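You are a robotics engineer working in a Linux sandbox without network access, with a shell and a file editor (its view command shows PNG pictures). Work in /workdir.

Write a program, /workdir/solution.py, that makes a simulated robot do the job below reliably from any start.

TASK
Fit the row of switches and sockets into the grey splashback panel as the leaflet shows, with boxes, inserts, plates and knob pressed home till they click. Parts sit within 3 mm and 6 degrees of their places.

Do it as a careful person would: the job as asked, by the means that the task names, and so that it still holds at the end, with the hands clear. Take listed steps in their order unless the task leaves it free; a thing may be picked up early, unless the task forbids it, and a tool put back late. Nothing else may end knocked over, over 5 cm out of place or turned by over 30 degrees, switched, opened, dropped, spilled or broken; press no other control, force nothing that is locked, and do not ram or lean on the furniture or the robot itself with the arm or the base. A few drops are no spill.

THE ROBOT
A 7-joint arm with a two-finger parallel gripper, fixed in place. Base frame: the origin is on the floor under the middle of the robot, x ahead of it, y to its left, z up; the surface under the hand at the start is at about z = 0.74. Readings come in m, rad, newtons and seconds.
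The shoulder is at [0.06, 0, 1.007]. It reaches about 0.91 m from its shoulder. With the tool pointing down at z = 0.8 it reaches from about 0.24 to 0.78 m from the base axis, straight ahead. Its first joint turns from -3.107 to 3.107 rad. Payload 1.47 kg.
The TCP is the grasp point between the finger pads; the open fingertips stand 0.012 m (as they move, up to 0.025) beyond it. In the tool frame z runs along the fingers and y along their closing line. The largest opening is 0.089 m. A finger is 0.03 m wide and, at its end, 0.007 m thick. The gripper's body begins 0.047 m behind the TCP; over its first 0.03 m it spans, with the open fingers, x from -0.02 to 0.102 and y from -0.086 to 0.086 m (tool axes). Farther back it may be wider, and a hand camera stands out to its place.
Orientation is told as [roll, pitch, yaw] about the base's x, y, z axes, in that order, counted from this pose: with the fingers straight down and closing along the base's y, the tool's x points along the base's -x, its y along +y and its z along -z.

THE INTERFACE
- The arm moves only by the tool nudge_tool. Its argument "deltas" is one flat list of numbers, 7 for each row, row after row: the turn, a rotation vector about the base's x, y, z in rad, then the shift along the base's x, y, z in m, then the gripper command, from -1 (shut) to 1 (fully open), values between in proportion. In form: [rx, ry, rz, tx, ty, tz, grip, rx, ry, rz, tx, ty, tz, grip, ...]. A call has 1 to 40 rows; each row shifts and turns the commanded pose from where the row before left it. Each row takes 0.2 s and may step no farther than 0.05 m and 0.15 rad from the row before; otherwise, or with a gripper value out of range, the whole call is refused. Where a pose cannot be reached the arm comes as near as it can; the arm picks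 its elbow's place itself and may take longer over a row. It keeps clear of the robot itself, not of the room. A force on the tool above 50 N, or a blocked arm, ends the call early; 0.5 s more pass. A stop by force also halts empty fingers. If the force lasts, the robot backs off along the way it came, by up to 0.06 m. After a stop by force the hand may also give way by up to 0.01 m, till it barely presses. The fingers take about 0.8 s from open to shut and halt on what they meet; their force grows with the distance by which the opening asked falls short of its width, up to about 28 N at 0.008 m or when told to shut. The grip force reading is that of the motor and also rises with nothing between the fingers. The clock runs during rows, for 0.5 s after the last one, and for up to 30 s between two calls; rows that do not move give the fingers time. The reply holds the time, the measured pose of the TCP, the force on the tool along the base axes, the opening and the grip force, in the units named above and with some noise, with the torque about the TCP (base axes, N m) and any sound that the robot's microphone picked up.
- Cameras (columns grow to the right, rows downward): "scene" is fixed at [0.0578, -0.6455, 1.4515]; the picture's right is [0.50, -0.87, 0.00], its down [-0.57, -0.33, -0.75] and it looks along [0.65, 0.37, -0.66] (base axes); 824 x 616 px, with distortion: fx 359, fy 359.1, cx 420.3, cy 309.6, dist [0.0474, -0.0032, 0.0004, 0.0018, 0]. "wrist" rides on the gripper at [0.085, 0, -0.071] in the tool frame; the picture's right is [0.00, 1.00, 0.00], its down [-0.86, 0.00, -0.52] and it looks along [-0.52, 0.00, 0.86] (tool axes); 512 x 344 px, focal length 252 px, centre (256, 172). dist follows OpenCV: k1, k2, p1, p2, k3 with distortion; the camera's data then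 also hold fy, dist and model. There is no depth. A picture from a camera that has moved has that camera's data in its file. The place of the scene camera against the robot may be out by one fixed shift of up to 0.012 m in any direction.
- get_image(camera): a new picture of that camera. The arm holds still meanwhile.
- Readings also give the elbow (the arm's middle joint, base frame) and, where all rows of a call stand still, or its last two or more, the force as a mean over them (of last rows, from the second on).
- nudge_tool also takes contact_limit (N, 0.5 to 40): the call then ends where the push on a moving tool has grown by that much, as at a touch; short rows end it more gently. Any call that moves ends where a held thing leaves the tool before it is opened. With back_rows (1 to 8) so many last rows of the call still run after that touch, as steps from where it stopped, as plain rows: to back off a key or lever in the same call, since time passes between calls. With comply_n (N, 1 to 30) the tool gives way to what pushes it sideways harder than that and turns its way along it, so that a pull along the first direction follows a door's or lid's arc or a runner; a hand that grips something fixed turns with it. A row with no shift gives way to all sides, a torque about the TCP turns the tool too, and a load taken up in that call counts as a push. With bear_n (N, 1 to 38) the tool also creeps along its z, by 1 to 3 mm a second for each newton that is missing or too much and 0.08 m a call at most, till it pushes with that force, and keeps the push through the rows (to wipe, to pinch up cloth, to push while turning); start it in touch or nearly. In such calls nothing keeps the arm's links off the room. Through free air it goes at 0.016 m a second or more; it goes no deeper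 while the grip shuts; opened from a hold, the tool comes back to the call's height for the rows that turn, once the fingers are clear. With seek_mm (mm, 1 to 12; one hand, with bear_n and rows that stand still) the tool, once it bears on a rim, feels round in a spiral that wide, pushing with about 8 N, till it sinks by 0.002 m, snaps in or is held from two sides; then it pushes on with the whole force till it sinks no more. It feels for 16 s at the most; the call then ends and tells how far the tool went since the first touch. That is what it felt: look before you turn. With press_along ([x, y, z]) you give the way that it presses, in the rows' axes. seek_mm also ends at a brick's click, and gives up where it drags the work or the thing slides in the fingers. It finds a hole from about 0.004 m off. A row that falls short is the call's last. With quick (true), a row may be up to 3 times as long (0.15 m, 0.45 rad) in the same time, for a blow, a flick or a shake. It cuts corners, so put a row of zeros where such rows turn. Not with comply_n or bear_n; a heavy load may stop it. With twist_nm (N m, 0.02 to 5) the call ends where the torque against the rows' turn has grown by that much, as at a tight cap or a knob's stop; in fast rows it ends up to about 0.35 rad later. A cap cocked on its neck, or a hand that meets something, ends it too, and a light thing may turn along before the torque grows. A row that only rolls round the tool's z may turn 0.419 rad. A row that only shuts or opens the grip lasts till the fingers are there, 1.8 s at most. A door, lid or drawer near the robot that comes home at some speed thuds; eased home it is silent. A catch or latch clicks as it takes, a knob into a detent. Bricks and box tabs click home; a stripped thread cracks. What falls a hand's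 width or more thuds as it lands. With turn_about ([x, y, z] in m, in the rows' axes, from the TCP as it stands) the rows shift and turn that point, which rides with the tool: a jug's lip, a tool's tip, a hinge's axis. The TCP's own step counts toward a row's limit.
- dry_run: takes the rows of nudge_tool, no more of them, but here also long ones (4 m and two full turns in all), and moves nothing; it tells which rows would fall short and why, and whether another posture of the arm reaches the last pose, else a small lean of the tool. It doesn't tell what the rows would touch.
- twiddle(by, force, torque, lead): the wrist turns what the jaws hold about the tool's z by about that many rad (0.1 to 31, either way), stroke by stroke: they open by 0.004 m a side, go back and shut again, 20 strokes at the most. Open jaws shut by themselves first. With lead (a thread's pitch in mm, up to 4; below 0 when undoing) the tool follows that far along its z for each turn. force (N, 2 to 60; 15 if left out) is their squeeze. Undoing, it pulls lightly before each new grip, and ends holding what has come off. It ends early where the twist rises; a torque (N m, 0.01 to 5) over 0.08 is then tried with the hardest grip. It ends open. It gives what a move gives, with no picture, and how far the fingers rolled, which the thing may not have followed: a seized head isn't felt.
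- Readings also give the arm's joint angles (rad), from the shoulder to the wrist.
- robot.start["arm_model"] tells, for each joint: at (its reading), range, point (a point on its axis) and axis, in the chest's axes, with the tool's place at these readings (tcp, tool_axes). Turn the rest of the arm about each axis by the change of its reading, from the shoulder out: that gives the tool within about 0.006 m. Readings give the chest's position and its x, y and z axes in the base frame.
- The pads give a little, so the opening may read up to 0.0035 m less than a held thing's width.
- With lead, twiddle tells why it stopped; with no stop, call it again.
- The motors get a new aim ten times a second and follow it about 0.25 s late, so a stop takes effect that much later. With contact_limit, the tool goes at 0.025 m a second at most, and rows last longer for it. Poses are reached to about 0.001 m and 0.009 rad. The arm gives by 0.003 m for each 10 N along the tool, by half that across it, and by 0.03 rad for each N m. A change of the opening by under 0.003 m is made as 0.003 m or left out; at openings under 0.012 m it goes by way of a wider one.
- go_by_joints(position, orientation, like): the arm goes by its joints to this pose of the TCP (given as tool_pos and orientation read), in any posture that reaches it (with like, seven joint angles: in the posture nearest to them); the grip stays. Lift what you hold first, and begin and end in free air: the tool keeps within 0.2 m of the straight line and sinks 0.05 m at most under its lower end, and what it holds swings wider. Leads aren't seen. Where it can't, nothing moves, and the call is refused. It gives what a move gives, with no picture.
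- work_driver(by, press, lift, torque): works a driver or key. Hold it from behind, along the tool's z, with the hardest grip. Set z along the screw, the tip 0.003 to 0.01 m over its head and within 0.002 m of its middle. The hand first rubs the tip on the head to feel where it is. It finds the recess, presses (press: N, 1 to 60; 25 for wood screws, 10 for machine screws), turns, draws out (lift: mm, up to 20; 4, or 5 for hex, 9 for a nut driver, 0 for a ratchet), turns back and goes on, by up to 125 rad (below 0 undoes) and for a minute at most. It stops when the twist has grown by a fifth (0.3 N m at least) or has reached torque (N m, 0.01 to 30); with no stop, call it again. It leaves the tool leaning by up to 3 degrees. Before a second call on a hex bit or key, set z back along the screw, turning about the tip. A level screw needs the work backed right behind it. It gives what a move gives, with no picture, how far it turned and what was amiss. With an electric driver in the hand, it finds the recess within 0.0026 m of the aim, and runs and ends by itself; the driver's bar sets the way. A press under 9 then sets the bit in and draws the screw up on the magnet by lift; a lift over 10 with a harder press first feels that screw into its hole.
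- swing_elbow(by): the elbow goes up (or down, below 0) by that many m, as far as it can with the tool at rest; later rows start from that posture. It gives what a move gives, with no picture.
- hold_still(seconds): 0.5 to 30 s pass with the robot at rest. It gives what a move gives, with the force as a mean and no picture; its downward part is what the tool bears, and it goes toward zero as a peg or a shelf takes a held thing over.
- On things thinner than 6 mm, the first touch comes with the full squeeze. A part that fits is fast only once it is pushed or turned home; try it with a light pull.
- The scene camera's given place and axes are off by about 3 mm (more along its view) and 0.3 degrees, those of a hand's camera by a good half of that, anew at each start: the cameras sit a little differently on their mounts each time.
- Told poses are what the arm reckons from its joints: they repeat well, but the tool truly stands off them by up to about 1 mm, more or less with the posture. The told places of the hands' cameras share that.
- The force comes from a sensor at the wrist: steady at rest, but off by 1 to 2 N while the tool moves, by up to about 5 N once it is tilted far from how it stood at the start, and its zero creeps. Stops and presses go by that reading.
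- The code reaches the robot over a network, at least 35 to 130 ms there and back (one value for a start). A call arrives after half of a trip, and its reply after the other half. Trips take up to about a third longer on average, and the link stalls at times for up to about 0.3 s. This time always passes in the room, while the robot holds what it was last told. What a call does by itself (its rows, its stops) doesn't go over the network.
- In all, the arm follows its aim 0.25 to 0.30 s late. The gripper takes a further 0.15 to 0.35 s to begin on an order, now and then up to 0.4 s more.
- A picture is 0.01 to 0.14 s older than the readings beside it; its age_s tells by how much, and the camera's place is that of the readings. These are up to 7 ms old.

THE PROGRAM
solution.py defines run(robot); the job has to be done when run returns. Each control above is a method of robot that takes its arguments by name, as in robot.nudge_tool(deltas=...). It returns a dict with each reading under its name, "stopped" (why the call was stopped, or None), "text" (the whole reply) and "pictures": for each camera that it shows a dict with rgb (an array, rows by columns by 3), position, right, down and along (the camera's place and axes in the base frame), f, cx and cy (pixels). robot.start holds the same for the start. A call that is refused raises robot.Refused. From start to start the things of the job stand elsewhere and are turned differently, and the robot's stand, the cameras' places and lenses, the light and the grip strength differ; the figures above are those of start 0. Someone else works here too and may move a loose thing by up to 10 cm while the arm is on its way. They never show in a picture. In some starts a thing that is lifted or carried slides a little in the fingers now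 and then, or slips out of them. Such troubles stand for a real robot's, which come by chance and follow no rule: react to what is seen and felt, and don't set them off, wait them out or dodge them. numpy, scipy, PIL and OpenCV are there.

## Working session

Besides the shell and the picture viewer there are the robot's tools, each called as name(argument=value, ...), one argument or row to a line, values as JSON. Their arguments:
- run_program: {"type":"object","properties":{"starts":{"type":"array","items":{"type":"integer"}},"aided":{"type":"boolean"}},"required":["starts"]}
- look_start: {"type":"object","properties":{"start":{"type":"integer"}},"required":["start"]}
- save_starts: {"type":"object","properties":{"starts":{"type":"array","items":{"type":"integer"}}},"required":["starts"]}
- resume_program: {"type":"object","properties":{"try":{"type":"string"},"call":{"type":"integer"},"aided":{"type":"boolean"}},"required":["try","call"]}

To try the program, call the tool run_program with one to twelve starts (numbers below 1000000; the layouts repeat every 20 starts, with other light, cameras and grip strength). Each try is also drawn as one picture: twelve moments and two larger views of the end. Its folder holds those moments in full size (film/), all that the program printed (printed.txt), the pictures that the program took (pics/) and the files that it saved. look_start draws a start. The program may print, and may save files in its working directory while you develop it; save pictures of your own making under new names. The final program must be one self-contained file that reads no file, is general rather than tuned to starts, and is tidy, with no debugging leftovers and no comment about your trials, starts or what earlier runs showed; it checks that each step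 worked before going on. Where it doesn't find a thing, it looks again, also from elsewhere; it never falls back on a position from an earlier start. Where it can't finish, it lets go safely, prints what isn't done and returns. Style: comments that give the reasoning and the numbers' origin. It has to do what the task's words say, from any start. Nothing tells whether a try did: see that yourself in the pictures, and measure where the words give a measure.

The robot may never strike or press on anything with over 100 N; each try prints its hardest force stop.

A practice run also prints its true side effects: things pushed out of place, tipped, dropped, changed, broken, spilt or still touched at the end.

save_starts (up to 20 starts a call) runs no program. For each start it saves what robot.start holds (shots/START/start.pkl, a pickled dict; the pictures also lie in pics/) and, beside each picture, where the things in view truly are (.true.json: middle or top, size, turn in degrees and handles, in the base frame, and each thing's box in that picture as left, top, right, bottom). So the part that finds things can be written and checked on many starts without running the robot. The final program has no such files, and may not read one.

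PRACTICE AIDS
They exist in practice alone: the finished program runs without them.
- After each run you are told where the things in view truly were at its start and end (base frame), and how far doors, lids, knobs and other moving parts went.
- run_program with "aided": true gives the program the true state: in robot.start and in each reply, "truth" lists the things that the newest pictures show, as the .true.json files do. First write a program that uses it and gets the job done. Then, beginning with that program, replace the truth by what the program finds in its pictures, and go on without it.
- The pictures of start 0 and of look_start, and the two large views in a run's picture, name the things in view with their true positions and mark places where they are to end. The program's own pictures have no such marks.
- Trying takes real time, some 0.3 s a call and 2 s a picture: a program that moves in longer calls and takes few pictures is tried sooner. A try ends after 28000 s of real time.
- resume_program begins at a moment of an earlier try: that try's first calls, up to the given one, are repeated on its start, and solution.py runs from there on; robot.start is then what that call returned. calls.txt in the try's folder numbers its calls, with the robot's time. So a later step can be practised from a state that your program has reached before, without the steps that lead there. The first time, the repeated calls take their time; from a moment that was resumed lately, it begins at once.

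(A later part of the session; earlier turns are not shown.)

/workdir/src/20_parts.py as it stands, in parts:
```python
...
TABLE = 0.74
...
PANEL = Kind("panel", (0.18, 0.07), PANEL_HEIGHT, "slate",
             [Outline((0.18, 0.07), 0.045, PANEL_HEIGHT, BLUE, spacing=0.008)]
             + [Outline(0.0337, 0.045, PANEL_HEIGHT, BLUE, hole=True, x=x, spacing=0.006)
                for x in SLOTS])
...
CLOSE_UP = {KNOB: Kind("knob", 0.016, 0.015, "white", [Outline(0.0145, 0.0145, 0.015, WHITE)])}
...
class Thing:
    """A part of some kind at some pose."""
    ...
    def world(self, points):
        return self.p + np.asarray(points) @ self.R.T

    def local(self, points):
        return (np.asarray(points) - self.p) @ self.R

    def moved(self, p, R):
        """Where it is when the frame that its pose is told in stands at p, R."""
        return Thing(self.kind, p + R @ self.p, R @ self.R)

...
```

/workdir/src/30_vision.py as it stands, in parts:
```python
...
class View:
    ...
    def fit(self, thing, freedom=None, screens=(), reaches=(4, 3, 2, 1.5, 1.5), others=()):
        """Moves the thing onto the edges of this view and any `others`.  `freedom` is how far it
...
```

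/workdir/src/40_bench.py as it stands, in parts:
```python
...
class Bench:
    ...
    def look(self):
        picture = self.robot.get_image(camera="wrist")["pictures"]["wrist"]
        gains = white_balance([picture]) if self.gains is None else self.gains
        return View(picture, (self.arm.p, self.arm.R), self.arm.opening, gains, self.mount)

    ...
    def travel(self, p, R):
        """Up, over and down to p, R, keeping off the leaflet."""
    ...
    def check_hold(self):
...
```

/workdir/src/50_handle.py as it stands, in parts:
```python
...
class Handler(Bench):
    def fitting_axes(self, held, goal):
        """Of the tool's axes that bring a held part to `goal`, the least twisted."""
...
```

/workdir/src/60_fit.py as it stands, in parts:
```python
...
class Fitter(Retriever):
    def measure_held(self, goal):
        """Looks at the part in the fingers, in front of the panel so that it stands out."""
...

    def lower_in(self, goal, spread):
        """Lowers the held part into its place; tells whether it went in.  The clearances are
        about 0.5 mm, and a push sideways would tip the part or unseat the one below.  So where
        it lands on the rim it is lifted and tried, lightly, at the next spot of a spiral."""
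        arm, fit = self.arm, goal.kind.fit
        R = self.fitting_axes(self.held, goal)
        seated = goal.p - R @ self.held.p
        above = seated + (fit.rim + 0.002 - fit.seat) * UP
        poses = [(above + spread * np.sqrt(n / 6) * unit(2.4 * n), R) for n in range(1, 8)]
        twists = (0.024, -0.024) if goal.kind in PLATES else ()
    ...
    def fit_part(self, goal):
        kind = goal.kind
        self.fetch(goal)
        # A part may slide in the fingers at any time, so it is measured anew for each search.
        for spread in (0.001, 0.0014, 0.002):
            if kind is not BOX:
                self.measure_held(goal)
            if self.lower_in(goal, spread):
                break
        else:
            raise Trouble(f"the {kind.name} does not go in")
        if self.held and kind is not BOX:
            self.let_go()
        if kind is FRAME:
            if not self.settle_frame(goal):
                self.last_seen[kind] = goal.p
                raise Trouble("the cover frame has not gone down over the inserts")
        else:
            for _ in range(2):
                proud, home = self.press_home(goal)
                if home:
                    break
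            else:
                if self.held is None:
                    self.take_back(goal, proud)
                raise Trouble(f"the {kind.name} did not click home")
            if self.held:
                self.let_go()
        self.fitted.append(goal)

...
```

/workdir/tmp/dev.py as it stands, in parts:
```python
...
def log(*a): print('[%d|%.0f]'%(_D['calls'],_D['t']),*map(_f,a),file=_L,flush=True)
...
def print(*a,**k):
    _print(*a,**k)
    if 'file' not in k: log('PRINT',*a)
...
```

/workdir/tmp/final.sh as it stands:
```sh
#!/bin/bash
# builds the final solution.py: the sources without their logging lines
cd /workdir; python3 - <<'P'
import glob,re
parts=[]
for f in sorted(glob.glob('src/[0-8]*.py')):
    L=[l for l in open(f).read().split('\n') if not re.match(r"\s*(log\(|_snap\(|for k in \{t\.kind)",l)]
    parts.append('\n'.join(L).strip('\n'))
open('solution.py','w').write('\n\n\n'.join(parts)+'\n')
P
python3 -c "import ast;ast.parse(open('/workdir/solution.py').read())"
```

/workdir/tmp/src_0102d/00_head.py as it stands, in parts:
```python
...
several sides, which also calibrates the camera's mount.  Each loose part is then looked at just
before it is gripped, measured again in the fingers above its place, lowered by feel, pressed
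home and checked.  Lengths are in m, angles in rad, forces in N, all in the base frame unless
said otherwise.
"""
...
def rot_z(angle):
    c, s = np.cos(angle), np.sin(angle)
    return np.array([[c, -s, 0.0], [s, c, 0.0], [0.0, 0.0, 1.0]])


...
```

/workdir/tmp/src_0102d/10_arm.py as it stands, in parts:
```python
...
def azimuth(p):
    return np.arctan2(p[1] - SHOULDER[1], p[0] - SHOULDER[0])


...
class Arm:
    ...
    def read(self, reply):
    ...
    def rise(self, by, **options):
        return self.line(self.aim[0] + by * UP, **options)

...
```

View /workdir/tmp/pp.png

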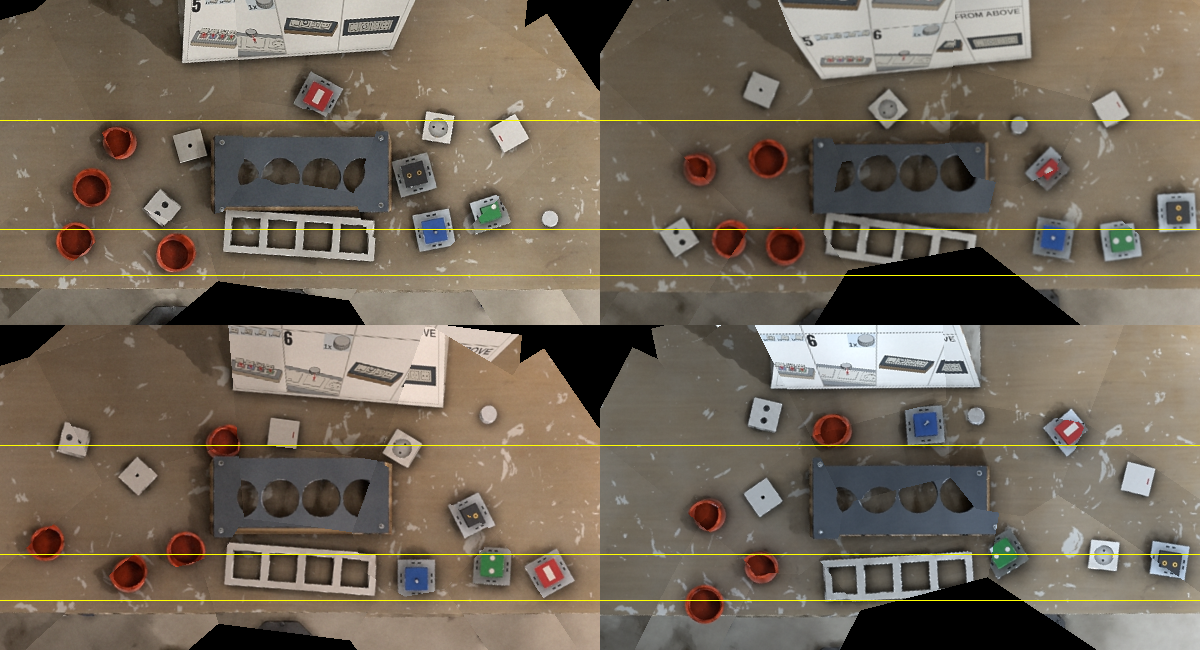

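```bash
cd /workdir && python3 - <<'P'
import glob,re,numpy as np
n=0;big=[];E=[]
for f in sorted(glob.glob('runs/*/log.txt')):
    r=int(f.split('/')[1][:3])
    if r<36 or r in(102,103,105): continue
    part=''
    for l in open(f):
        m=re.search(r'approach #\d+ (.*?) score',l)
        if m: part=m[1]
        m=re.search(r'held #\d+ \S+ shift \[(.*?)\] turn \[(.*?)\](.*)',l)
        if not m: continue
        s=np.array(m[1].split(),float);t=np.array(m[2].split(),float);n+=1
        if np.abs(s).max()>2.2 or (np.abs(t).max()>35 and np.abs(t).max()<1000): big.append((f.split('/')[1],part,s,t))
        e=re.search(r'true-est \[(.*?)\] yaw (\S+)',m[3])
        if e and r>=90: E.append((part,*map(float,e[1].split()),float(e[2])))
print(n,'in-hand looks;',len(big),'with a slide')
for b in big[-28:]: print(*b)
for k in ('insert','frame','plate','knob'):
    a=np.array([e[1:] for e in E if k in e[0]]); print(k,len(a),'rms',np.sqrt((a**2).mean(0)).round(2),'median abs',np.median(abs(a),0).round(2))
P
sed -n 1,60p src/60_fit.py | sed -n 9,22p; grep -n "def travel" -A22 src/40_bench.py; ls tmp/*.py | tr '\n' ' '; tail -30 runs/105_start264/solution.py
```

```text
437 in-hand looks; 10 with a slide
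038_start147 green insert [-1.2 -0.2  6.6] [ -2.9 -26.3   4.1]
038_start155 black insert [-0.5  0.   3.2] [1.7 9.2 0.1]
038_start159 knob [-2.6  0.4  1.7] [   2.4 -145.1   -0.4]
097_start218 knob [-2.3  0.9  1.5] [-12.1 -83.4  -1.7]
098_start213 knob [-0.1 -0.  -2.9] [  18.  -116.4   -1.8]
100_start230 rocker plate [ 0.4 -0.   5.7] [ 1.7 65.  -1.5]
107_start301 cover frame [ -4.1 -71.6  -0.2] [ 3.3 -5.3  2. ]
108_start312 black insert [-0.3 -0.3  3. ] [-0.8 12.3  3.2]
108_start313 red insert [-2.8  0.6  1.8] [ -0.4 -19.1  20.6]
108_start318 red insert [-0.6  0.1  4. ] [-0.7  4.5  0.6]
insert 35 rms [0.63 0.64 0.53 0.22] median abs [0.4 0.4 0.4 0.2]
frame 13 rms [0.57 0.46 0.48 0.21] median abs [0.6 0.3 0.3 0.2]
plate 34 rms [0.73 0.61 0.55 0.23] median abs [0.5 0.4 0.5 0.2]
knob 8 rms [0.81 0.92 0.66 0.  ] median abs [0.8  0.85 0.4  0.  ]
class Fitter(Retriever):
    def measure_held(self, goal):
        """Looks at the part in the fingers, in front of the panel so that it stands out."""
        arm, kind = self.arm, self.held.kind
        held = Thing(CLOSE_UP.get(kind, kind), self.held.p, self.held.R)
        R = self.fitting_axes(held, goal)
        front = PANEL.half[1] + np.min(kind.half) + 0.005
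        self.travel(goal.world([0.0, -front, 0.1 - kind.fit.seat]) - R @ held.p, R)
        view = self.look()
        view.show_between_fingers()

        def fitted(guess, shifts, turns, reaches):
            freedom = np.r_[np.abs(held.R.T) @ shifts, np.abs(held.R.T) @ turns]
            return view.fit(guess.moved(arm.p, arm.R), freedom, reaches=reaches)
75:    def travel(self, p, R):
76-        """Up, over and down to p, R, keeping off the leaflet."""
77-        if self.held is None and self.arm.wound:
78-            self.arm.unwind()
79-        body = self.body()
80-
81-        def room(route):
82-            points = np.array([q + body @ axes.T for q, axes in route[1:-1] or route])
83-            return self.leaflet.distance(points).min() if self.leaflet else 1.0
84-
85-        routes = [self.route(p, R, 0.0)]
86-        for bulge in (0.03, 0.07, 0.12):
87-            if room(routes[-1]) < 0.015:
88-                routes.append(self.route(p, R, bulge))
89-        arrived = self.arm.follow(max(routes, key=room) + [(p, R)])
90-        self.check_hold()
91-        if not arrived:
92-            raise Trouble("the arm was stopped on its way")
93-
94-    def check_hold(self):
95-        arm = self.arm
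96-        if self.held is None or abs(arm.opening - self.hold) < 0.0055:
97-            return
tmp/55_old.py tmp/collect.py tmp/data.py tmp/dev.py tmp/e1.py tmp/e10.py tmp/e11.py tmp/e12.py tmp/e13.py tmp/e14.py tmp/e15.py tmp/e16.py tmp/e17.py tmp/e18.py tmp/e19.py tmp/e2.py tmp/e20.py tmp/e21.py tmp/e22.py tmp/e23.py tmp/e24.py tmp/e25.py tmp/e26.py tmp/e27.py tmp/e28.py tmp/e29.py tmp/e3.py tmp/e30.py tmp/e31.py tmp/e32.py tmp/e33.py tmp/e34.py tmp/e35.py tmp/e36.py tmp/e4.py tmp/e40.py tmp/e41.py tmp/e42.py tmp/e43.py tmp/e44.py tmp/e45.py tmp/e5.py tmp/e6.py tmp/e60.py tmp/e61.py tmp/e7.py tmp/e8.py tmp/e9.py tmp/ex.py tmp/exlib.py tmp/final_v1.py tmp/final_v2.py tmp/handfit.py tmp/kin.py tmp/lay.py tmp/lib.py tmp/lib0.py tmp/mont.py tmp/o1.py tmp/o2.py tmp/o3.py tmp/o4.py tmp/o5.py tmp/o6.py tmp/pp.py tmp/pq.py tmp/q.py tmp/q1.py tmp/q10.py tmp/q11.py tmp/q12.py tmp/q2.py tmp/q3.py tmp/q4.py tmp/q5.py tmp/q6.py tmp/q7.py tmp/q8.py tmp/q9.py tmp/show.py tmp/t1.py tmp/t10.py tmp/t11.py tmp/t2.py tmp/t3.py tmp/t4.py tmp/t5.py tmp/t6.py tmp/t7.py tmp/t8.py tmp/t9.py tmp/t_util.py tmp/trap.py tmp/truth.py tmp/v.py     if _D['truth']:
        L=[t for t in _D['truth'] if t['name']=='leaflet']
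        if L and j.leaflet: log('leaflet est-true',j.panel.R.T@(j.leaflet.p-L[0]['centre'])*1e3,'yaw',np.degrees(wrap(j.leaflet.yaw-np.radians(L[0]['yaw']),np.pi)))
        for step in [STEPS[8:]]:
            for kind,x in step:
                g=Thing(kind,j.panel.world([x,0,kind.fit.seat]),j.panel.R); t=_true(g); log('final',kind.name,_err(g),t and t['foot_top_z'])
                if t is None or np.linalg.norm(t['centre']-g.world([0,0,kind.height/2]))>0.0026 or t['tilt']>1 or (not kind.round and abs(wrap(np.radians(t['yaw'])-g.yaw,2*np.pi/kind.ways))>.05): bad.append(kind.name)
    log('RESULT','fitted',len(j.fitted),'clicks',j.arm.clicks,'bad',bad,'real %.0fs'%(time.time()-t0))
_SEED=None
_rng=np.random.default_rng(_SEED); _S={'arm':0}
_travel=Fitter.travel; _send=Arm.send
def _tr(s,p,R):
    who=traceback.extract_stack()[-2].name
    _S['go']=s.held is not None and _S['arm'] and who==_S['who']
    try: return _travel(s,p,R)
    finally: _S['go']=False
def _se(arm,rows,**o):
    if not _S.get('go'): return _send(arm,rows,**o)
    _S['go']=False; _S['arm']=0; j=_D['job']; n=min(len(rows),38)
    k=int(_rng.integers(min(5,n),n+1)) if _rng.random()<0.6 else int(min(n,_rng.integers(5,9)))
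    rows=rows[:k]+[np.zeros(6)]; g=2*(j.hold+0.006)/MAX_OPENING-1; log('FORCED DROP',j.held.kind.name,_S['who'],k,n)
    arm.read(arm.robot.nudge_tool(deltas=[float(v) for i,r in enumerate(rows) for v in (*r,g if i>=len(rows)-3 else -1.0)]))
    arm.grip=g; arm.aim=arm.p,arm.R; _send(arm,[np.zeros(6)]*3); arm.grip=-1.0; _send(arm,[np.zeros(6)]); return False
Fitter.travel=_tr; Arm.send=_se
_fp=Fitter.fit_part
def _f2(s,goal):
    if _S.get('last') is not goal and goal.kind is not BOX:
        _S.update(last=goal,arm=1,who='measure_held' if _rng.random()<0.6 else 'lower_in')
    return _fp(s,goal)
Fitter.fit_part=_f2
```

```bash
cd /workdir && cp -r src tmp/src_0102e && python3 - <<'P'
def sub(f, a, b):
    s = open('src/'+f).read()
    assert s.count(a) == 1, (f, a, s.count(a))
    open('src/'+f, 'w').write(s.replace(a, b))
sub('40_bench.py', '''    def travel(self, p, R):
        """Up, over and down to p, R, keeping off the leaflet."""''', '''    def travel(self, p, R, descend=True):
        """Up, over and down to p, R, keeping off the leaflet."""''')
sub('40_bench.py', "max(routes, key=room) + [(p, R)])", "max(routes, key=room) + ([(p, R)] if descend else []))")
sub('60_fit.py', '''        """Looks at the part in the fingers, in front of the panel so that it stands out."""
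        arm, kind = self.arm, self.held.kind
        held = Thing(CLOSE_UP.get(kind, kind), self.held.p, self.held.R)
        R = self.fitting_axes(held, goal)
        front = PANEL.half[1] + np.min(kind.half) + 0.005
        self.travel(goal.world([0.0, -front, 0.1 - kind.fit.seat]) - R @ held.p, R)
        view = self.look()
''', '''        """Looks at the part in the fingers over bare bench, so that it stands out: just above
        where it lay, or else in front of the panel."""
        arm, kind = self.arm, self.held.kind
        held = Thing(CLOSE_UP.get(kind, kind), self.held.p, self.held.R)
        if held.moved(arm.p, arm.R).p[2] < TABLE + 0.02:
            arm.rise(0.045, step=0.02)
            self.check_hold()
        else:
            R = self.fitting_axes(held, goal)
            front = PANEL.half[1] + np.min(kind.half) + 0.005
            self.travel(goal.world([0.0, -front, 0.1 - kind.fit.seat]) - R @ held.p, R)
        view = self.look()
''')
sub('60_fit.py', '''    def lower_in(self, goal, spread):
''', '''    def come_round(self):
        """Brings a part that lay well forward into line with the row, a part's width off the
        board.  It then crosses the board's end and not its front edge, from which it could tumble
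        off the bench if it fell."""
        arm = self.arm
        x, y, _ = self.panel.local(self.held.moved(arm.p, arm.R).p)
        if y < -0.03 and abs(x) > PANEL.half[0]:
            p = arm.aim[0] + self.panel.R @ [np.clip(x, -0.26, 0.26) - x, -y, 0.0]
            self.travel(p, rot_z(azimuth(p) - azimuth(arm.p)) @ arm.aim[1], descend=False)

    def lower_in(self, goal, spread):
''')
sub('60_fit.py', '''                self.measure_held(goal)
''', '''                self.measure_held(goal)
            self.come_round()
''')
sub('00_head.py', '''before it is gripped, measured again in the fingers above its place, lowered by feel, pressed
home and checked.  Lengths are in m, angles in rad, forces in N, all in the base frame unless
said otherwise.''', '''before it is gripped, measured again in the fingers, lowered into its place by feel, pressed
home and checked.  Lengths are in m, angles in rad, forces in N, all in the base frame unless
said otherwise.''')
P
cat > tmp/stat.py <<'P'
import glob,re,sys,numpy as np,collections
E=[];T=collections.defaultdict(list);M=collections.defaultdict(list)
for r in sys.argv[1:]:
  for f in sorted(glob.glob('runs/%s*/log.txt'%r)):
    part='';calls=set();last=None;n=0
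    for l in open(f):
        m=re.search(r'SNAP \d+ fit_part (.*)',l)
        if m: part=m[1].split()[-1];n=0;last=None
        m=re.search(r'  try (\d+)',l)
        if m and m[1]!=last: n+=1;last=m[1]
        if 'lower True' in l: T[part].append(n)
        m=re.search(r'  match (\S+)',l)
        if m: M[part].append(float(m[1]))
        e=re.search(r'held #.*true-est \[(.*?)\] yaw (\S+)',l)
        if e: E.append((part,*map(float,e[1].split()),float(e[2])))
        if 'RESULT' in l or 'DROP' in l: print(f.split('/')[1],l.strip()[:100])
for k in ('box','insert','frame','plate','knob'):
    a=np.array([e[1:] for e in E if k in e[0]])
    print(k,'tries mean %.2f max %d'%(np.mean(T[k]),max(T[k])),'match min %.2f med %.2f'%(min(M[k]),np.median(M[k])) if M[k] else '',('rms %s'%np.sqrt((a**2).mean(0)).round(2)) if len(a) else '')
P
python3 tmp/stat.py 106 108 | tail -5; tmp/mk.sh
```

```text
box tries mean 1.79 max 12  
insert tries mean 1.00 max 1 match min 0.59 med 0.77 
frame tries mean 1.00 max 1 match min 0.34 med 0.81 
plate tries mean 1.14 max 8 match min 0.65 med 0.87 
knob tries mean 1.00 max 1 match min 0.59 med 0.81 
```

run_program(
  starts=[406,402,415,417,419,408],
  aided=true,
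)

```text
start 406: the program ran to its end; ended at 919 s after 544 calls; force stops 0; side effects: none; picture: runs/118_start406/film.png
truly, at the start (base frame, m): cover frame middle [0.399, 0.234, 0.746], turned -49.0 degrees; flush box middle [0.192, 0.384, 0.758], turned -128.0 degrees; flush box middle [0.077, 0.542, 0.758], turned 150.0 degrees; flush box middle [0.168, 0.591, 0.758], turned 35.0 degrees; flush box middle [0.277, 0.619, 0.758], turned -140.0 degrees; red light switch insert middle [0.622, 0.406, 0.758], turned -164.0 degrees; blue dimmer insert middle [0.597, 0.056, 0.766], turned -124.0 degrees; black socket insert middle [0.645, 0.156, 0.758], turned 150.0 degrees; green aerial insert middle [0.696, -0.003, 0.758], turned -27.0 degrees; rocker plate middle [0.838, 0.084, 0.748], turned -105.0 degrees; dimmer plate middle [0.37, 0.515, 0.746], turned -120.0 degrees; socket plate middle [0.748, 0.19, 0.748], turned -54.0 degrees; aerial plate middle [0.243, 0.467, 0.748], turned 5.0 degrees; dimmer knob middle [0.777, -0.096, 0.747], turned -150.0 degrees
truly, at the end (base frame, m): cover frame middle [0.487, 0.317, 0.803], turned -45.0 degrees; blue dimmer insert middle [0.461, 0.342, 0.801], turned -45.0 degrees; black socket insert middle [0.512, 0.292, 0.793], turned 135.0 degrees; rocker plate middle [0.411, 0.392, 0.812], turned -45.0 degrees; dimmer plate middle [0.461, 0.342, 0.81], turned 135.0 degrees; socket plate middle [0.512, 0.292, 0.812], turned -45.0 degrees; aerial plate middle [0.562, 0.241, 0.812], turned -45.0 degrees; dimmer knob middle [0.461, 0.342, 0.824], turned -99.0 degrees; leaflet middle [0.698, 0.577, 0.873], turned -41.0 degrees
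the box does not go in
All parts are fitted.

start 402: the program ran to its end; ended at 963 s after 521 calls; force stops 0; side effects: none; picture: runs/118_start402/film.png
truly, at the start (base frame, m): cover frame middle [0.377, 0.16, 0.746], turned -39.0 degrees; flush box middle [0.219, 0.317, 0.758], turned -40.0 degrees; flush box middle [0.117, 0.376, 0.758], turned -49.0 degrees; flush box middle [0.264, 0.405, 0.758], turned 141.0 degrees; flush box middle [0.176, 0.46, 0.758], turned -25.0 degrees; red light switch insert middle [0.541, -0.053, 0.758], turned 103.0 degrees; blue dimmer insert middle [0.769, -0.045, 0.766], turned 70.0 degrees; black socket insert middle [0.651, 0.287, 0.758], turned 133.0 degrees; green aerial insert middle [0.704, -0.144, 0.758], turned 64.0 degrees; rocker plate middle [0.677, 0.022, 0.748], turned 154.0 degrees; dimmer plate middle [0.258, 0.684, 0.746], turned -119.0 degrees; socket plate middle [0.609, 0.127, 0.748], turned 0.0 degrees; aerial plate middle [0.263, 0.563, 0.748], turned -65.0 degrees; dimmer knob middle [0.718, 0.127, 0.747], turned 150.0 degrees; leaflet middle [0.69, 0.492, 0.873], turned -42.0 degrees
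truly, at the end (base frame, m): cover frame middle [0.451, 0.282, 0.803], turned -45.0 degrees; blue dimmer insert middle [0.426, 0.307, 0.801], turned 136.0 degrees; black socket insert middle [0.476, 0.256, 0.793], turned 135.0 degrees; green aerial insert middle [0.526, 0.206, 0.793], turned 135.0 degrees; rocker plate middle [0.376, 0.357, 0.812], turned -45.0 degrees; dimmer plate middle [0.426, 0.307, 0.81], turned -135.0 degrees; socket plate middle [0.476, 0.256, 0.812], turned 135.0 degrees; aerial plate middle [0.526, 0.206, 0.812], turned -45.0 degrees; dimmer knob middle [0.426, 0.307, 0.824], turned -176.0 degrees; leaflet middle [0.69, 0.492, 0.873], turned -42.0 degrees
the green insert has slipped out of the fingers
the socket plate has slipped out of the fingers
All parts are fitted.

start 415: the program ran to its end; ended at 785 s after 436 calls; force stops 0; side effects: none; picture: runs/118_start415/film.png
truly, at the start (base frame, m): cover frame middle [0.477, -0.07, 0.746], turned -94.0 degrees; flush box middle [0.519, 0.159, 0.758], turned -73.0 degrees; flush box middle [0.465, 0.272, 0.758], turned 108.0 degrees; flush box middle [0.727, 0.085, 0.758], turned 115.0 degrees; flush box middle [0.529, 0.433, 0.758], turned 23.0 degrees; red light switch insert middle [0.47, -0.565, 0.758], turned 29.0 degrees; blue dimmer insert middle [0.464, -0.299, 0.766], turned 90.0 degrees; black socket insert middle [0.586, -0.405, 0.758], turned -63.0 degrees; green aerial insert middle [0.479, -0.45, 0.758], turned -4.0 degrees; rocker plate middle [0.748, -0.036, 0.748], turned -8.0 degrees; dimmer plate middle [0.663, 0.254, 0.746], turned 46.0 degrees; socket plate middle [0.718, -0.273, 0.748], turned 149.0 degrees; aerial plate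 middle [0.733, 0.381, 0.748], turned 75.0 degrees; dimmer knob middle [0.785, -0.442, 0.747], turned -159.0 degrees
truly, at the end (base frame, m): cover frame middle [0.618, -0.07, 0.803], turned -90.0 degrees; black socket insert middle [0.618, -0.105, 0.793], turned -90.0 degrees; rocker plate middle [0.618, 0.037, 0.812], turned -90.0 degrees; dimmer plate middle [0.618, -0.034, 0.81], turned 0.0 degrees; socket plate middle [0.618, -0.105, 0.812], turned 90.0 degrees; aerial plate middle [0.618, -0.176, 0.812], turned 90.0 degrees; dimmer knob middle [0.618, -0.034, 0.824], turned -128.0 degrees; leaflet middle [0.913, -0.151, 0.873], turned -95.0 degrees
All parts are fitted.

start 417: the program ran to its end; ended at 843 s after 465 calls; force stops 0; side effects: none; picture: runs/118_start417/film.png
truly, at the start (base frame, m): cover frame middle [0.385, 0.08, 0.746], turned -99.0 degrees; flush box middle [0.376, 0.313, 0.758], turned 152.0 degrees; flush box middle [0.392, 0.423, 0.758], turned -173.0 degrees; flush box middle [0.553, 0.341, 0.758], turned -69.0 degrees; flush box middle [0.536, 0.481, 0.758], turned -149.0 degrees; red light switch insert middle [0.529, -0.22, 0.758], turned 45.0 degrees; blue dimmer insert middle [0.392, -0.232, 0.766], turned -99.0 degrees; black socket insert middle [0.447, -0.47, 0.758], turned 3.0 degrees; green aerial insert middle [0.388, -0.358, 0.758], turned 98.0 degrees; rocker plate middle [0.648, -0.347, 0.748], turned 31.0 degrees; dimmer plate middle [0.692, 0.358, 0.746], turned -22.0 degrees; socket plate middle [0.653, 0.102, 0.748], turned -48.0 degrees; aerial plate middle [0.399, 0.521, 0.748], turned -148.0 degrees; dimmer knob middle [0.62, -0.161, 0.747], turned -142.0 degrees
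truly, at the end (base frame, m): cover frame middle [0.518, 0.08, 0.803], turned -90.0 degrees; blue dimmer insert middle [0.518, 0.116, 0.801], turned -90.0 degrees; rocker plate middle [0.518, 0.187, 0.812], turned -90.0 degrees; dimmer plate middle [0.518, 0.116, 0.81], turned -90.0 degrees; socket plate middle [0.518, 0.045, 0.812], turned -90.0 degrees; aerial plate middle [0.518, -0.026, 0.812], turned 90.0 degrees; dimmer knob middle [0.518, 0.116, 0.824], turned -121.0 degrees; leaflet middle [0.831, 0.033, 0.873], turned -85.0 degrees
the red insert has slipped out of the fingers
the green insert has slipped out of the fingers
All parts are fitted.

start 419: the program ran to its end; ended at 941 s after 536 calls; force stops 0; side effects: none; picture: runs/118_start419/film.png
truly, at the start (base frame, m): cover frame middle [0.2, 0.319, 0.746], turned -42.0 degrees; flush box middle [0.022, 0.526, 0.758], turned -52.0 degrees; flush box middle [-0.112, 0.552, 0.758], turned 177.0 degrees; flush box middle [0.319, 0.613, 0.758], turned -54.0 degrees; flush box middle [0.022, 0.673, 0.758], turned -123.0 degrees; red light switch insert middle [0.641, 0.284, 0.758], turned -5.0 degrees; blue dimmer insert middle [0.446, 0.493, 0.766], turned 49.0 degrees; black socket insert middle [0.602, -0.035, 0.758], turned -54.0 degrees; green aerial insert middle [0.387, 0.193, 0.758], turned 166.0 degrees; rocker plate middle [0.675, 0.115, 0.748], turned 31.0 degrees; dimmer plate middle [0.122, 0.62, 0.746], turned 169.0 degrees; socket plate middle [0.518, 0.057, 0.748], turned -141.0 degrees; aerial plate middle [0.238, 0.734, 0.748], turned 32.0 degrees; dimmer knob middle [0.538, 0.431, 0.747], turned -47.0 degrees; leaflet middle [0.503, 0.685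, 0.873], turned -45.0 degrees
truly, at the end (base frame, m): cover frame middle [0.31, 0.423, 0.803], turned -45.0 degrees; blue dimmer insert middle [0.285, 0.448, 0.801], turned 45.0 degrees; rocker plate middle [0.234, 0.498, 0.812], turned -45.0 degrees; dimmer plate middle [0.285, 0.448, 0.81], turned 135.0 degrees; socket plate middle [0.335, 0.398, 0.812], turned -45.0 degrees; aerial plate middle [0.385, 0.348, 0.812], turned -45.0 degrees; dimmer knob middle [0.285, 0.448, 0.824], turned -16.0 degrees; leaflet middle [0.503, 0.685, 0.873], turned -45.0 degrees
the box does not go in
All parts are fitted.

start 408: the program ran to its end; ended at 714 s after 393 calls; force stops 0; side effects: none; picture: runs/118_start408/film.png
truly, at the start (base frame, m): cover frame middle [0.293, 0.235, 0.746], turned -43.0 degrees; flush box middle [0.076, 0.43, 0.758], turned 96.0 degrees; flush box middle [-0.004, 0.699, 0.758], turned -171.0 degrees; flush box middle [0.247, 0.543, 0.758], turned -151.0 degrees; flush box middle [0.376, 0.506, 0.758], turned -139.0 degrees; red light switch insert middle [0.5, 0.156, 0.758], turned -47.0 degrees; blue dimmer insert middle [0.539, -0.046, 0.766], turned 19.0 degrees; black socket insert middle [0.689, -0.018, 0.758], turned -130.0 degrees; green aerial insert middle [0.729, 0.157, 0.758], turned 82.0 degrees; rocker plate middle [0.481, 0.044, 0.748], turned 105.0 degrees; dimmer plate middle [0.322, 0.618, 0.746], turned -141.0 degrees; socket plate middle [0.637, 0.271, 0.748], turned -144.0 degrees; aerial plate middle [0.173, 0.626, 0.748], turned -33.0 degrees; dimmer knob middle [0.637, 0.125, 0.747], turned -105.0 degrees; leaflet middle [0.641, 0.509, 0.873], turned -48.0 degrees
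truly, at the end (base frame, m): cover frame middle [0.38, 0.353, 0.803], turned -45.0 degrees; blue dimmer insert middle [0.355, 0.377, 0.801], turned 45.0 degrees; black socket insert middle [0.406, 0.327, 0.793], turned -44.0 degrees; green aerial insert middle [0.456, 0.277, 0.793], turned 135.0 degrees; rocker plate middle [0.305, 0.427, 0.812], turned -45.0 degrees; dimmer plate middle [0.355, 0.377, 0.81], turned -135.0 degrees; socket plate middle [0.406, 0.327, 0.812], turned -45.0 degrees; aerial plate middle [0.456, 0.277, 0.812], turned -45.0 degrees; dimmer knob middle [0.355, 0.377, 0.824], turned -72.0 degrees; leaflet middle [0.641, 0.509, 0.873], turned -48.0 degrees
All parts are fitted.
```

```bash
cd /workdir && cp tmp/final_v2.py solution.py; python3 tmp/stat.py 118
```

```text
118_start402 [240|475] DROP at [317.1 -20.4  45.9]
118_start402 [405|764] DROP at [ 36.3 -55.2  98.3]
118_start402 [521|963] RESULT fitted 14 clicks 13 bad [] real 826s
118_start406 [544|919] RESULT fitted 14 clicks 13 bad [] real 778s
118_start408 [393|714] RESULT fitted 14 clicks 13 bad [] real 612s
118_start415 [436|785] RESULT fitted 14 clicks 13 bad [] real 682s
118_start417 [155|321] DROP at [-63.4  18.   70.6]
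118_start417 [256|499] DROP at [ 438.2 -130.4   44.9]
118_start417 [465|843] RESULT fitted 14 clicks 13 bad [] real 717s
118_start419 [536|941] RESULT fitted 14 clicks 13 bad [] real 797s
box tries mean 1.62 max 5  
insert tries mean 1.00 max 1 match min 0.66 med 0.82 rms [0.48 0.67 0.7  0.28]
frame tries mean 1.00 max 1 match min 0.81 med 0.88 rms [0.53 0.68 0.44 0.23]
plate tries mean 1.83 max 10 match min 0.69 med 0.87 rms [0.77 0.55 0.66 0.33]
knob tries mean 1.33 max 3 match min 0.62 med 0.69 rms [0.71 0.6  0.27 0.  ]
```

```bash
cd /workdir && for r in 406 419; do echo == $r; grep -B75 -A14 "PRINT the box does not" runs/118_start$r/log.txt | awk '/try/{k=$3; if(k==last)next; last=k} 1' | grep -E "approach|grip|try|lower|set down|PRINT|heard|STOP" | cut -c1-135 | awk '/try/{n++; if(n>5 && n<20)next} 1'; done; echo; for f in runs/118_*/log.txt; do awk -v f=$f '/fit_part/{p=$0;n=0;last="";s=""} /held #/{if(!s)s=$0} /try/{if($3!=last){n++;last=$3; t=t" "$(NF-1)}} /lower True/{if(n>1 && p~/plate|knob/){sub(/.*fit_part/,"",p); sub(/.*shift/,"",s); print substr(f,15,3),p,n,substr(s,1,85),t}; t=""}' $f; done
```

```text
== 406
[108|217]    try 3 [-0.4 -1.2 23.1] -0.9096
[108|217]   lower True [-0.4 -1.2  1.4] F [-0.2 -0.8  1.5]
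[117|230] approach #30 box score 1.00 true-est [ 0.5 -0.1 -0.6] yaw 0.0 tilt 0 r 0.60 lean 0.00 twist 0.00 open 24 upright 3.7s
[122|243]   grip 32.1 F [-0.1  0.   0.3] q [ 1.4  0.7 -0.   1.7  0.   0.8 -0. ]
[126|253]    try 7 [-0.6  0.6 55.6] 0.1184
[129|257]    try 6 [-0.3  0.3 55. ] 0.1184
[132|261]    try 5 [ 0.3 -0.5 54.1] 1.1029
[135|266]    try 4 [-0.   1.  55.9] -0.8846
[140|275]   lower True [-0.3 -0.5  2. ] F [-0.2 -0.3  0.1]
[149|289] approach #31 box score 0.98 true-est [ 0.7 -0.  -0.6] yaw 0.0 tilt 0 r 0.66 lean 0.00 twist 0.00 open 24 upright 3.7s
[154|302]   grip 30.8 F [-0.4 -0.2  0.4] q [ 1.3  0.9 -0.   1.3  0.   1.  -0. ]
[178|341]   lower False [ 0.1 -0.9 47.7] F [-0.4 -0.2 -0.3]
[201|373]    try 1 [-1.4  0.4 54.9] 1.1514
[204|376]   lower False [ 0.2 -1.1 46.7] F [-0.2 -0.3 -0.2]
[209|382]    try 7 [ 0.3 -0.2 53.6] 1.1829
[212|386]    try 6 [-0.8 -0.  53.9] 3.1499
[215|391]    try 5 [ 0.7 -0.4 53.6] 1.1829
[218|395]    try 4 [-0.6  1.1 56. ] 0.9334
[221|400]    try 3 [-1.2 -0.8 53.9] 1.1334
[224|404]    try 2 [ 1.1  0.3 54.5] 1.1064
[227|409]    try 1 [-1.3  0.1 54.4] 1.2209
[230|411]   lower False [ 0.8 -2.1 47.1] F [-0.3 -0.2 -0.3]
[230|411] PRINT the box does not go in
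[233|418]   set down at [127.2 127.4   0. ] polar [ 0.5  0.7  0.8 -0.   0.   0.3] q [ 0.5  1.  -0.1  1.   0.1  1.1 -0.4] F [-0.3 -0.2  
[238|425] approach #32 box score 0.98 true-est [ 1.  -1.2 -0.6] yaw 0.0 tilt 0 r 0.69 lean 0.00 twist -0.00 open 24 upright 3.7s
[243|439]   grip 31.6 F [-0.5 -0.2  2.8] q [ 0.6  1.  -0.1  1.1  0.1  1.  -0.1]
[249|448]    try 7 [-0.3  0.2 46.9] -0.8766
[250|451]   lower True [-0.2  0.4  1.8] F [-0.5 -0.2  0.4]
== 419
[57|123] approach #25 box score 0.98 true-est [-0.5 -0.1 -0.5] yaw 0.0 tilt 0 r 0.58 lean 0.00 twist -0.00 open 24 upright 8.4s
[62|139]   grip 31.3 F [-0.2 -0.3  0.4] q [ 1.8  0.6  0.   1.8 -0.   0.7  0. ]
[68|151]    try 7 [-0.2 -0.4 46.4] -1.1344
[69|154]   lower True [-0.  -0.6  1.3] F [ 0.9 -0.4  0.7]
[77|166] approach #26 box score 0.98 true-est [-0.1  0.6 -0.5] yaw 0.0 tilt 0 r 0.66 lean 0.00 twist 0.00 open 24 upright 4.0s
[82|181]   grip 30.4 F [-0.2 -0.1  0.2] q [ 1.3  0.9 -0.2  1.3  0.1  1.  -0.1]
[91|194]    try 6 [-0.3  0.6 53.9] 0.8686
[94|200]    try 5 [ 0.3 -0.8 46.8] 0.9406
[95|203]   lower True [ 0.1 -0.8  1.7] F [ 0.3 -0.5  0.5]
[103|215] approach #27 box score 1.00 true-est [ 0.6  0.3 -0.5] yaw 0.0 tilt 0 r 0.53 lean 0.00 twist -0.00 open 24 upright 4.4s
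[108|230]   grip 31.3 F [-0.1 -0.3  0.9] q [ 1.6  0.5  0.   2.  -0.   0.7  0. ]
[115|243]    try 7 [-0.3  0.5 53.8] 0.8911
[118|248]    try 6 [-0.3  0.2 54. ] 0.8941
[136|275]   lower False [-0.1 -1.7 47.5] F [-0.3 -0.7  0. ]
[163|315]   lower False [-0.5 -1.7 47. ] F [-0.1 -0.4 -0.4]
[172|329]    try 5 [-0.  -0.5 53.5] 0.8721
[175|334]    try 4 [-0.7  1.3 54.5] 0.8731
[178|339]    try 3 [-0.1 -1.2 54.3] 0.9016
[181|344]    try 2 [ 0.7 -0.1 52.9] 0.8661
[184|348]    try 1 [-0.4  1.3 54. ] -8.1269
[187|351]   lower False [-0.3 -3.  47.2] F [-0.2 -0.1 -0.2]
[187|351] PRINT the box does not go in
[190|360]   set down at [268.7  14.3   0. ] polar [ 0.5  0.5  0.8 -0.   0.  -0.2] q [ 0.8  0.5 -0.3  2.1  0.2  0.6  0. ] F [-0.4 -0.6  
[195|366] approach #28 box score 1.00 true-est [-0.1  0.4 -0.5] yaw 0.0 tilt 0 r 0.51 lean 0.00 twist 0.00 open 24 upright 3.0s
[200|380]   grip 30.4 F [-0.3 -0.3  0.3] q [ 0.8  0.5 -0.3  2.1  0.2  0.6 -0.1]
[204|388]    try 7 [ 0.3  0.1 55.7] 2.8621
[207|392]    try 6 [ 0.3  0.3 55.4] 2.8621
[210|397]    try 5 [-0.1 -0.6 47.4] 2.8666
[211|401]   lower True [-0.3  0.2  1.4] F [-0.3 -0.4  2.5]

402  aerial plate 7  [ 0.1 -0.4  0.3] turn [2.8 2.3 1.5] true-est [-0.7 -0.2  0.9] yaw -0.2 tilt 0 open 5  ] ] 73.1] 73.1] ] ] 68.4]
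406  dimmer plate 2  [-0.4  0.6  0.6] turn [ 1.4 -1.   0.8] true-est [ 0.6 -0.9  0.1] yaw 0.1 tilt 0 open  79.2] 70.2]
415  rocker plate 4  [ 0.1 -0.1 -0.1] turn [ 2.8 -2.2 -1.8] true-est [ 0.3 -0.5  0.1] yaw -0.6 tilt 0 ope  70.8] 70.1] 71.7] 70.1]
415  socket plate 2  [-0.1 -0.2  0.5] turn [-1.3 -1.3 -3.8] true-est [ 0.2 -1.  -0.2] yaw -0.2 tilt 0 ope  69.8] 69.7]
419  aerial plate 10  [-0.9  0.3  0.1] turn [-0.8 -2.9  1.6] true-est [-1.1  0.2  1.3] yaw 0.6 tilt 0 open  72.5] 70.3] 71.3] 72.6] 70.1] 70.1] 70.3] 71.9] 72.1] 69.7]
419  knob 3  [-0.4 -0.2 -0.3] turn [-1.1 -2.5  0. ] true-est [0.2 0.2 0.1] yaw 0.0 tilt 0 open 30  86.7] 85.8] 85.8]
```

```bash
cd /workdir && tmp/final.sh && cp solution.py tmp/final_v3.py && awk 'length>100' solution.py | wc -l; grep -n -E "open\(|pickle|truth|log\(|_snap" solution.py; python3 -c "import solution; print('imports ok')"; wc -l solution.py
```

```text
0
imports ok
1853 solution.py
```

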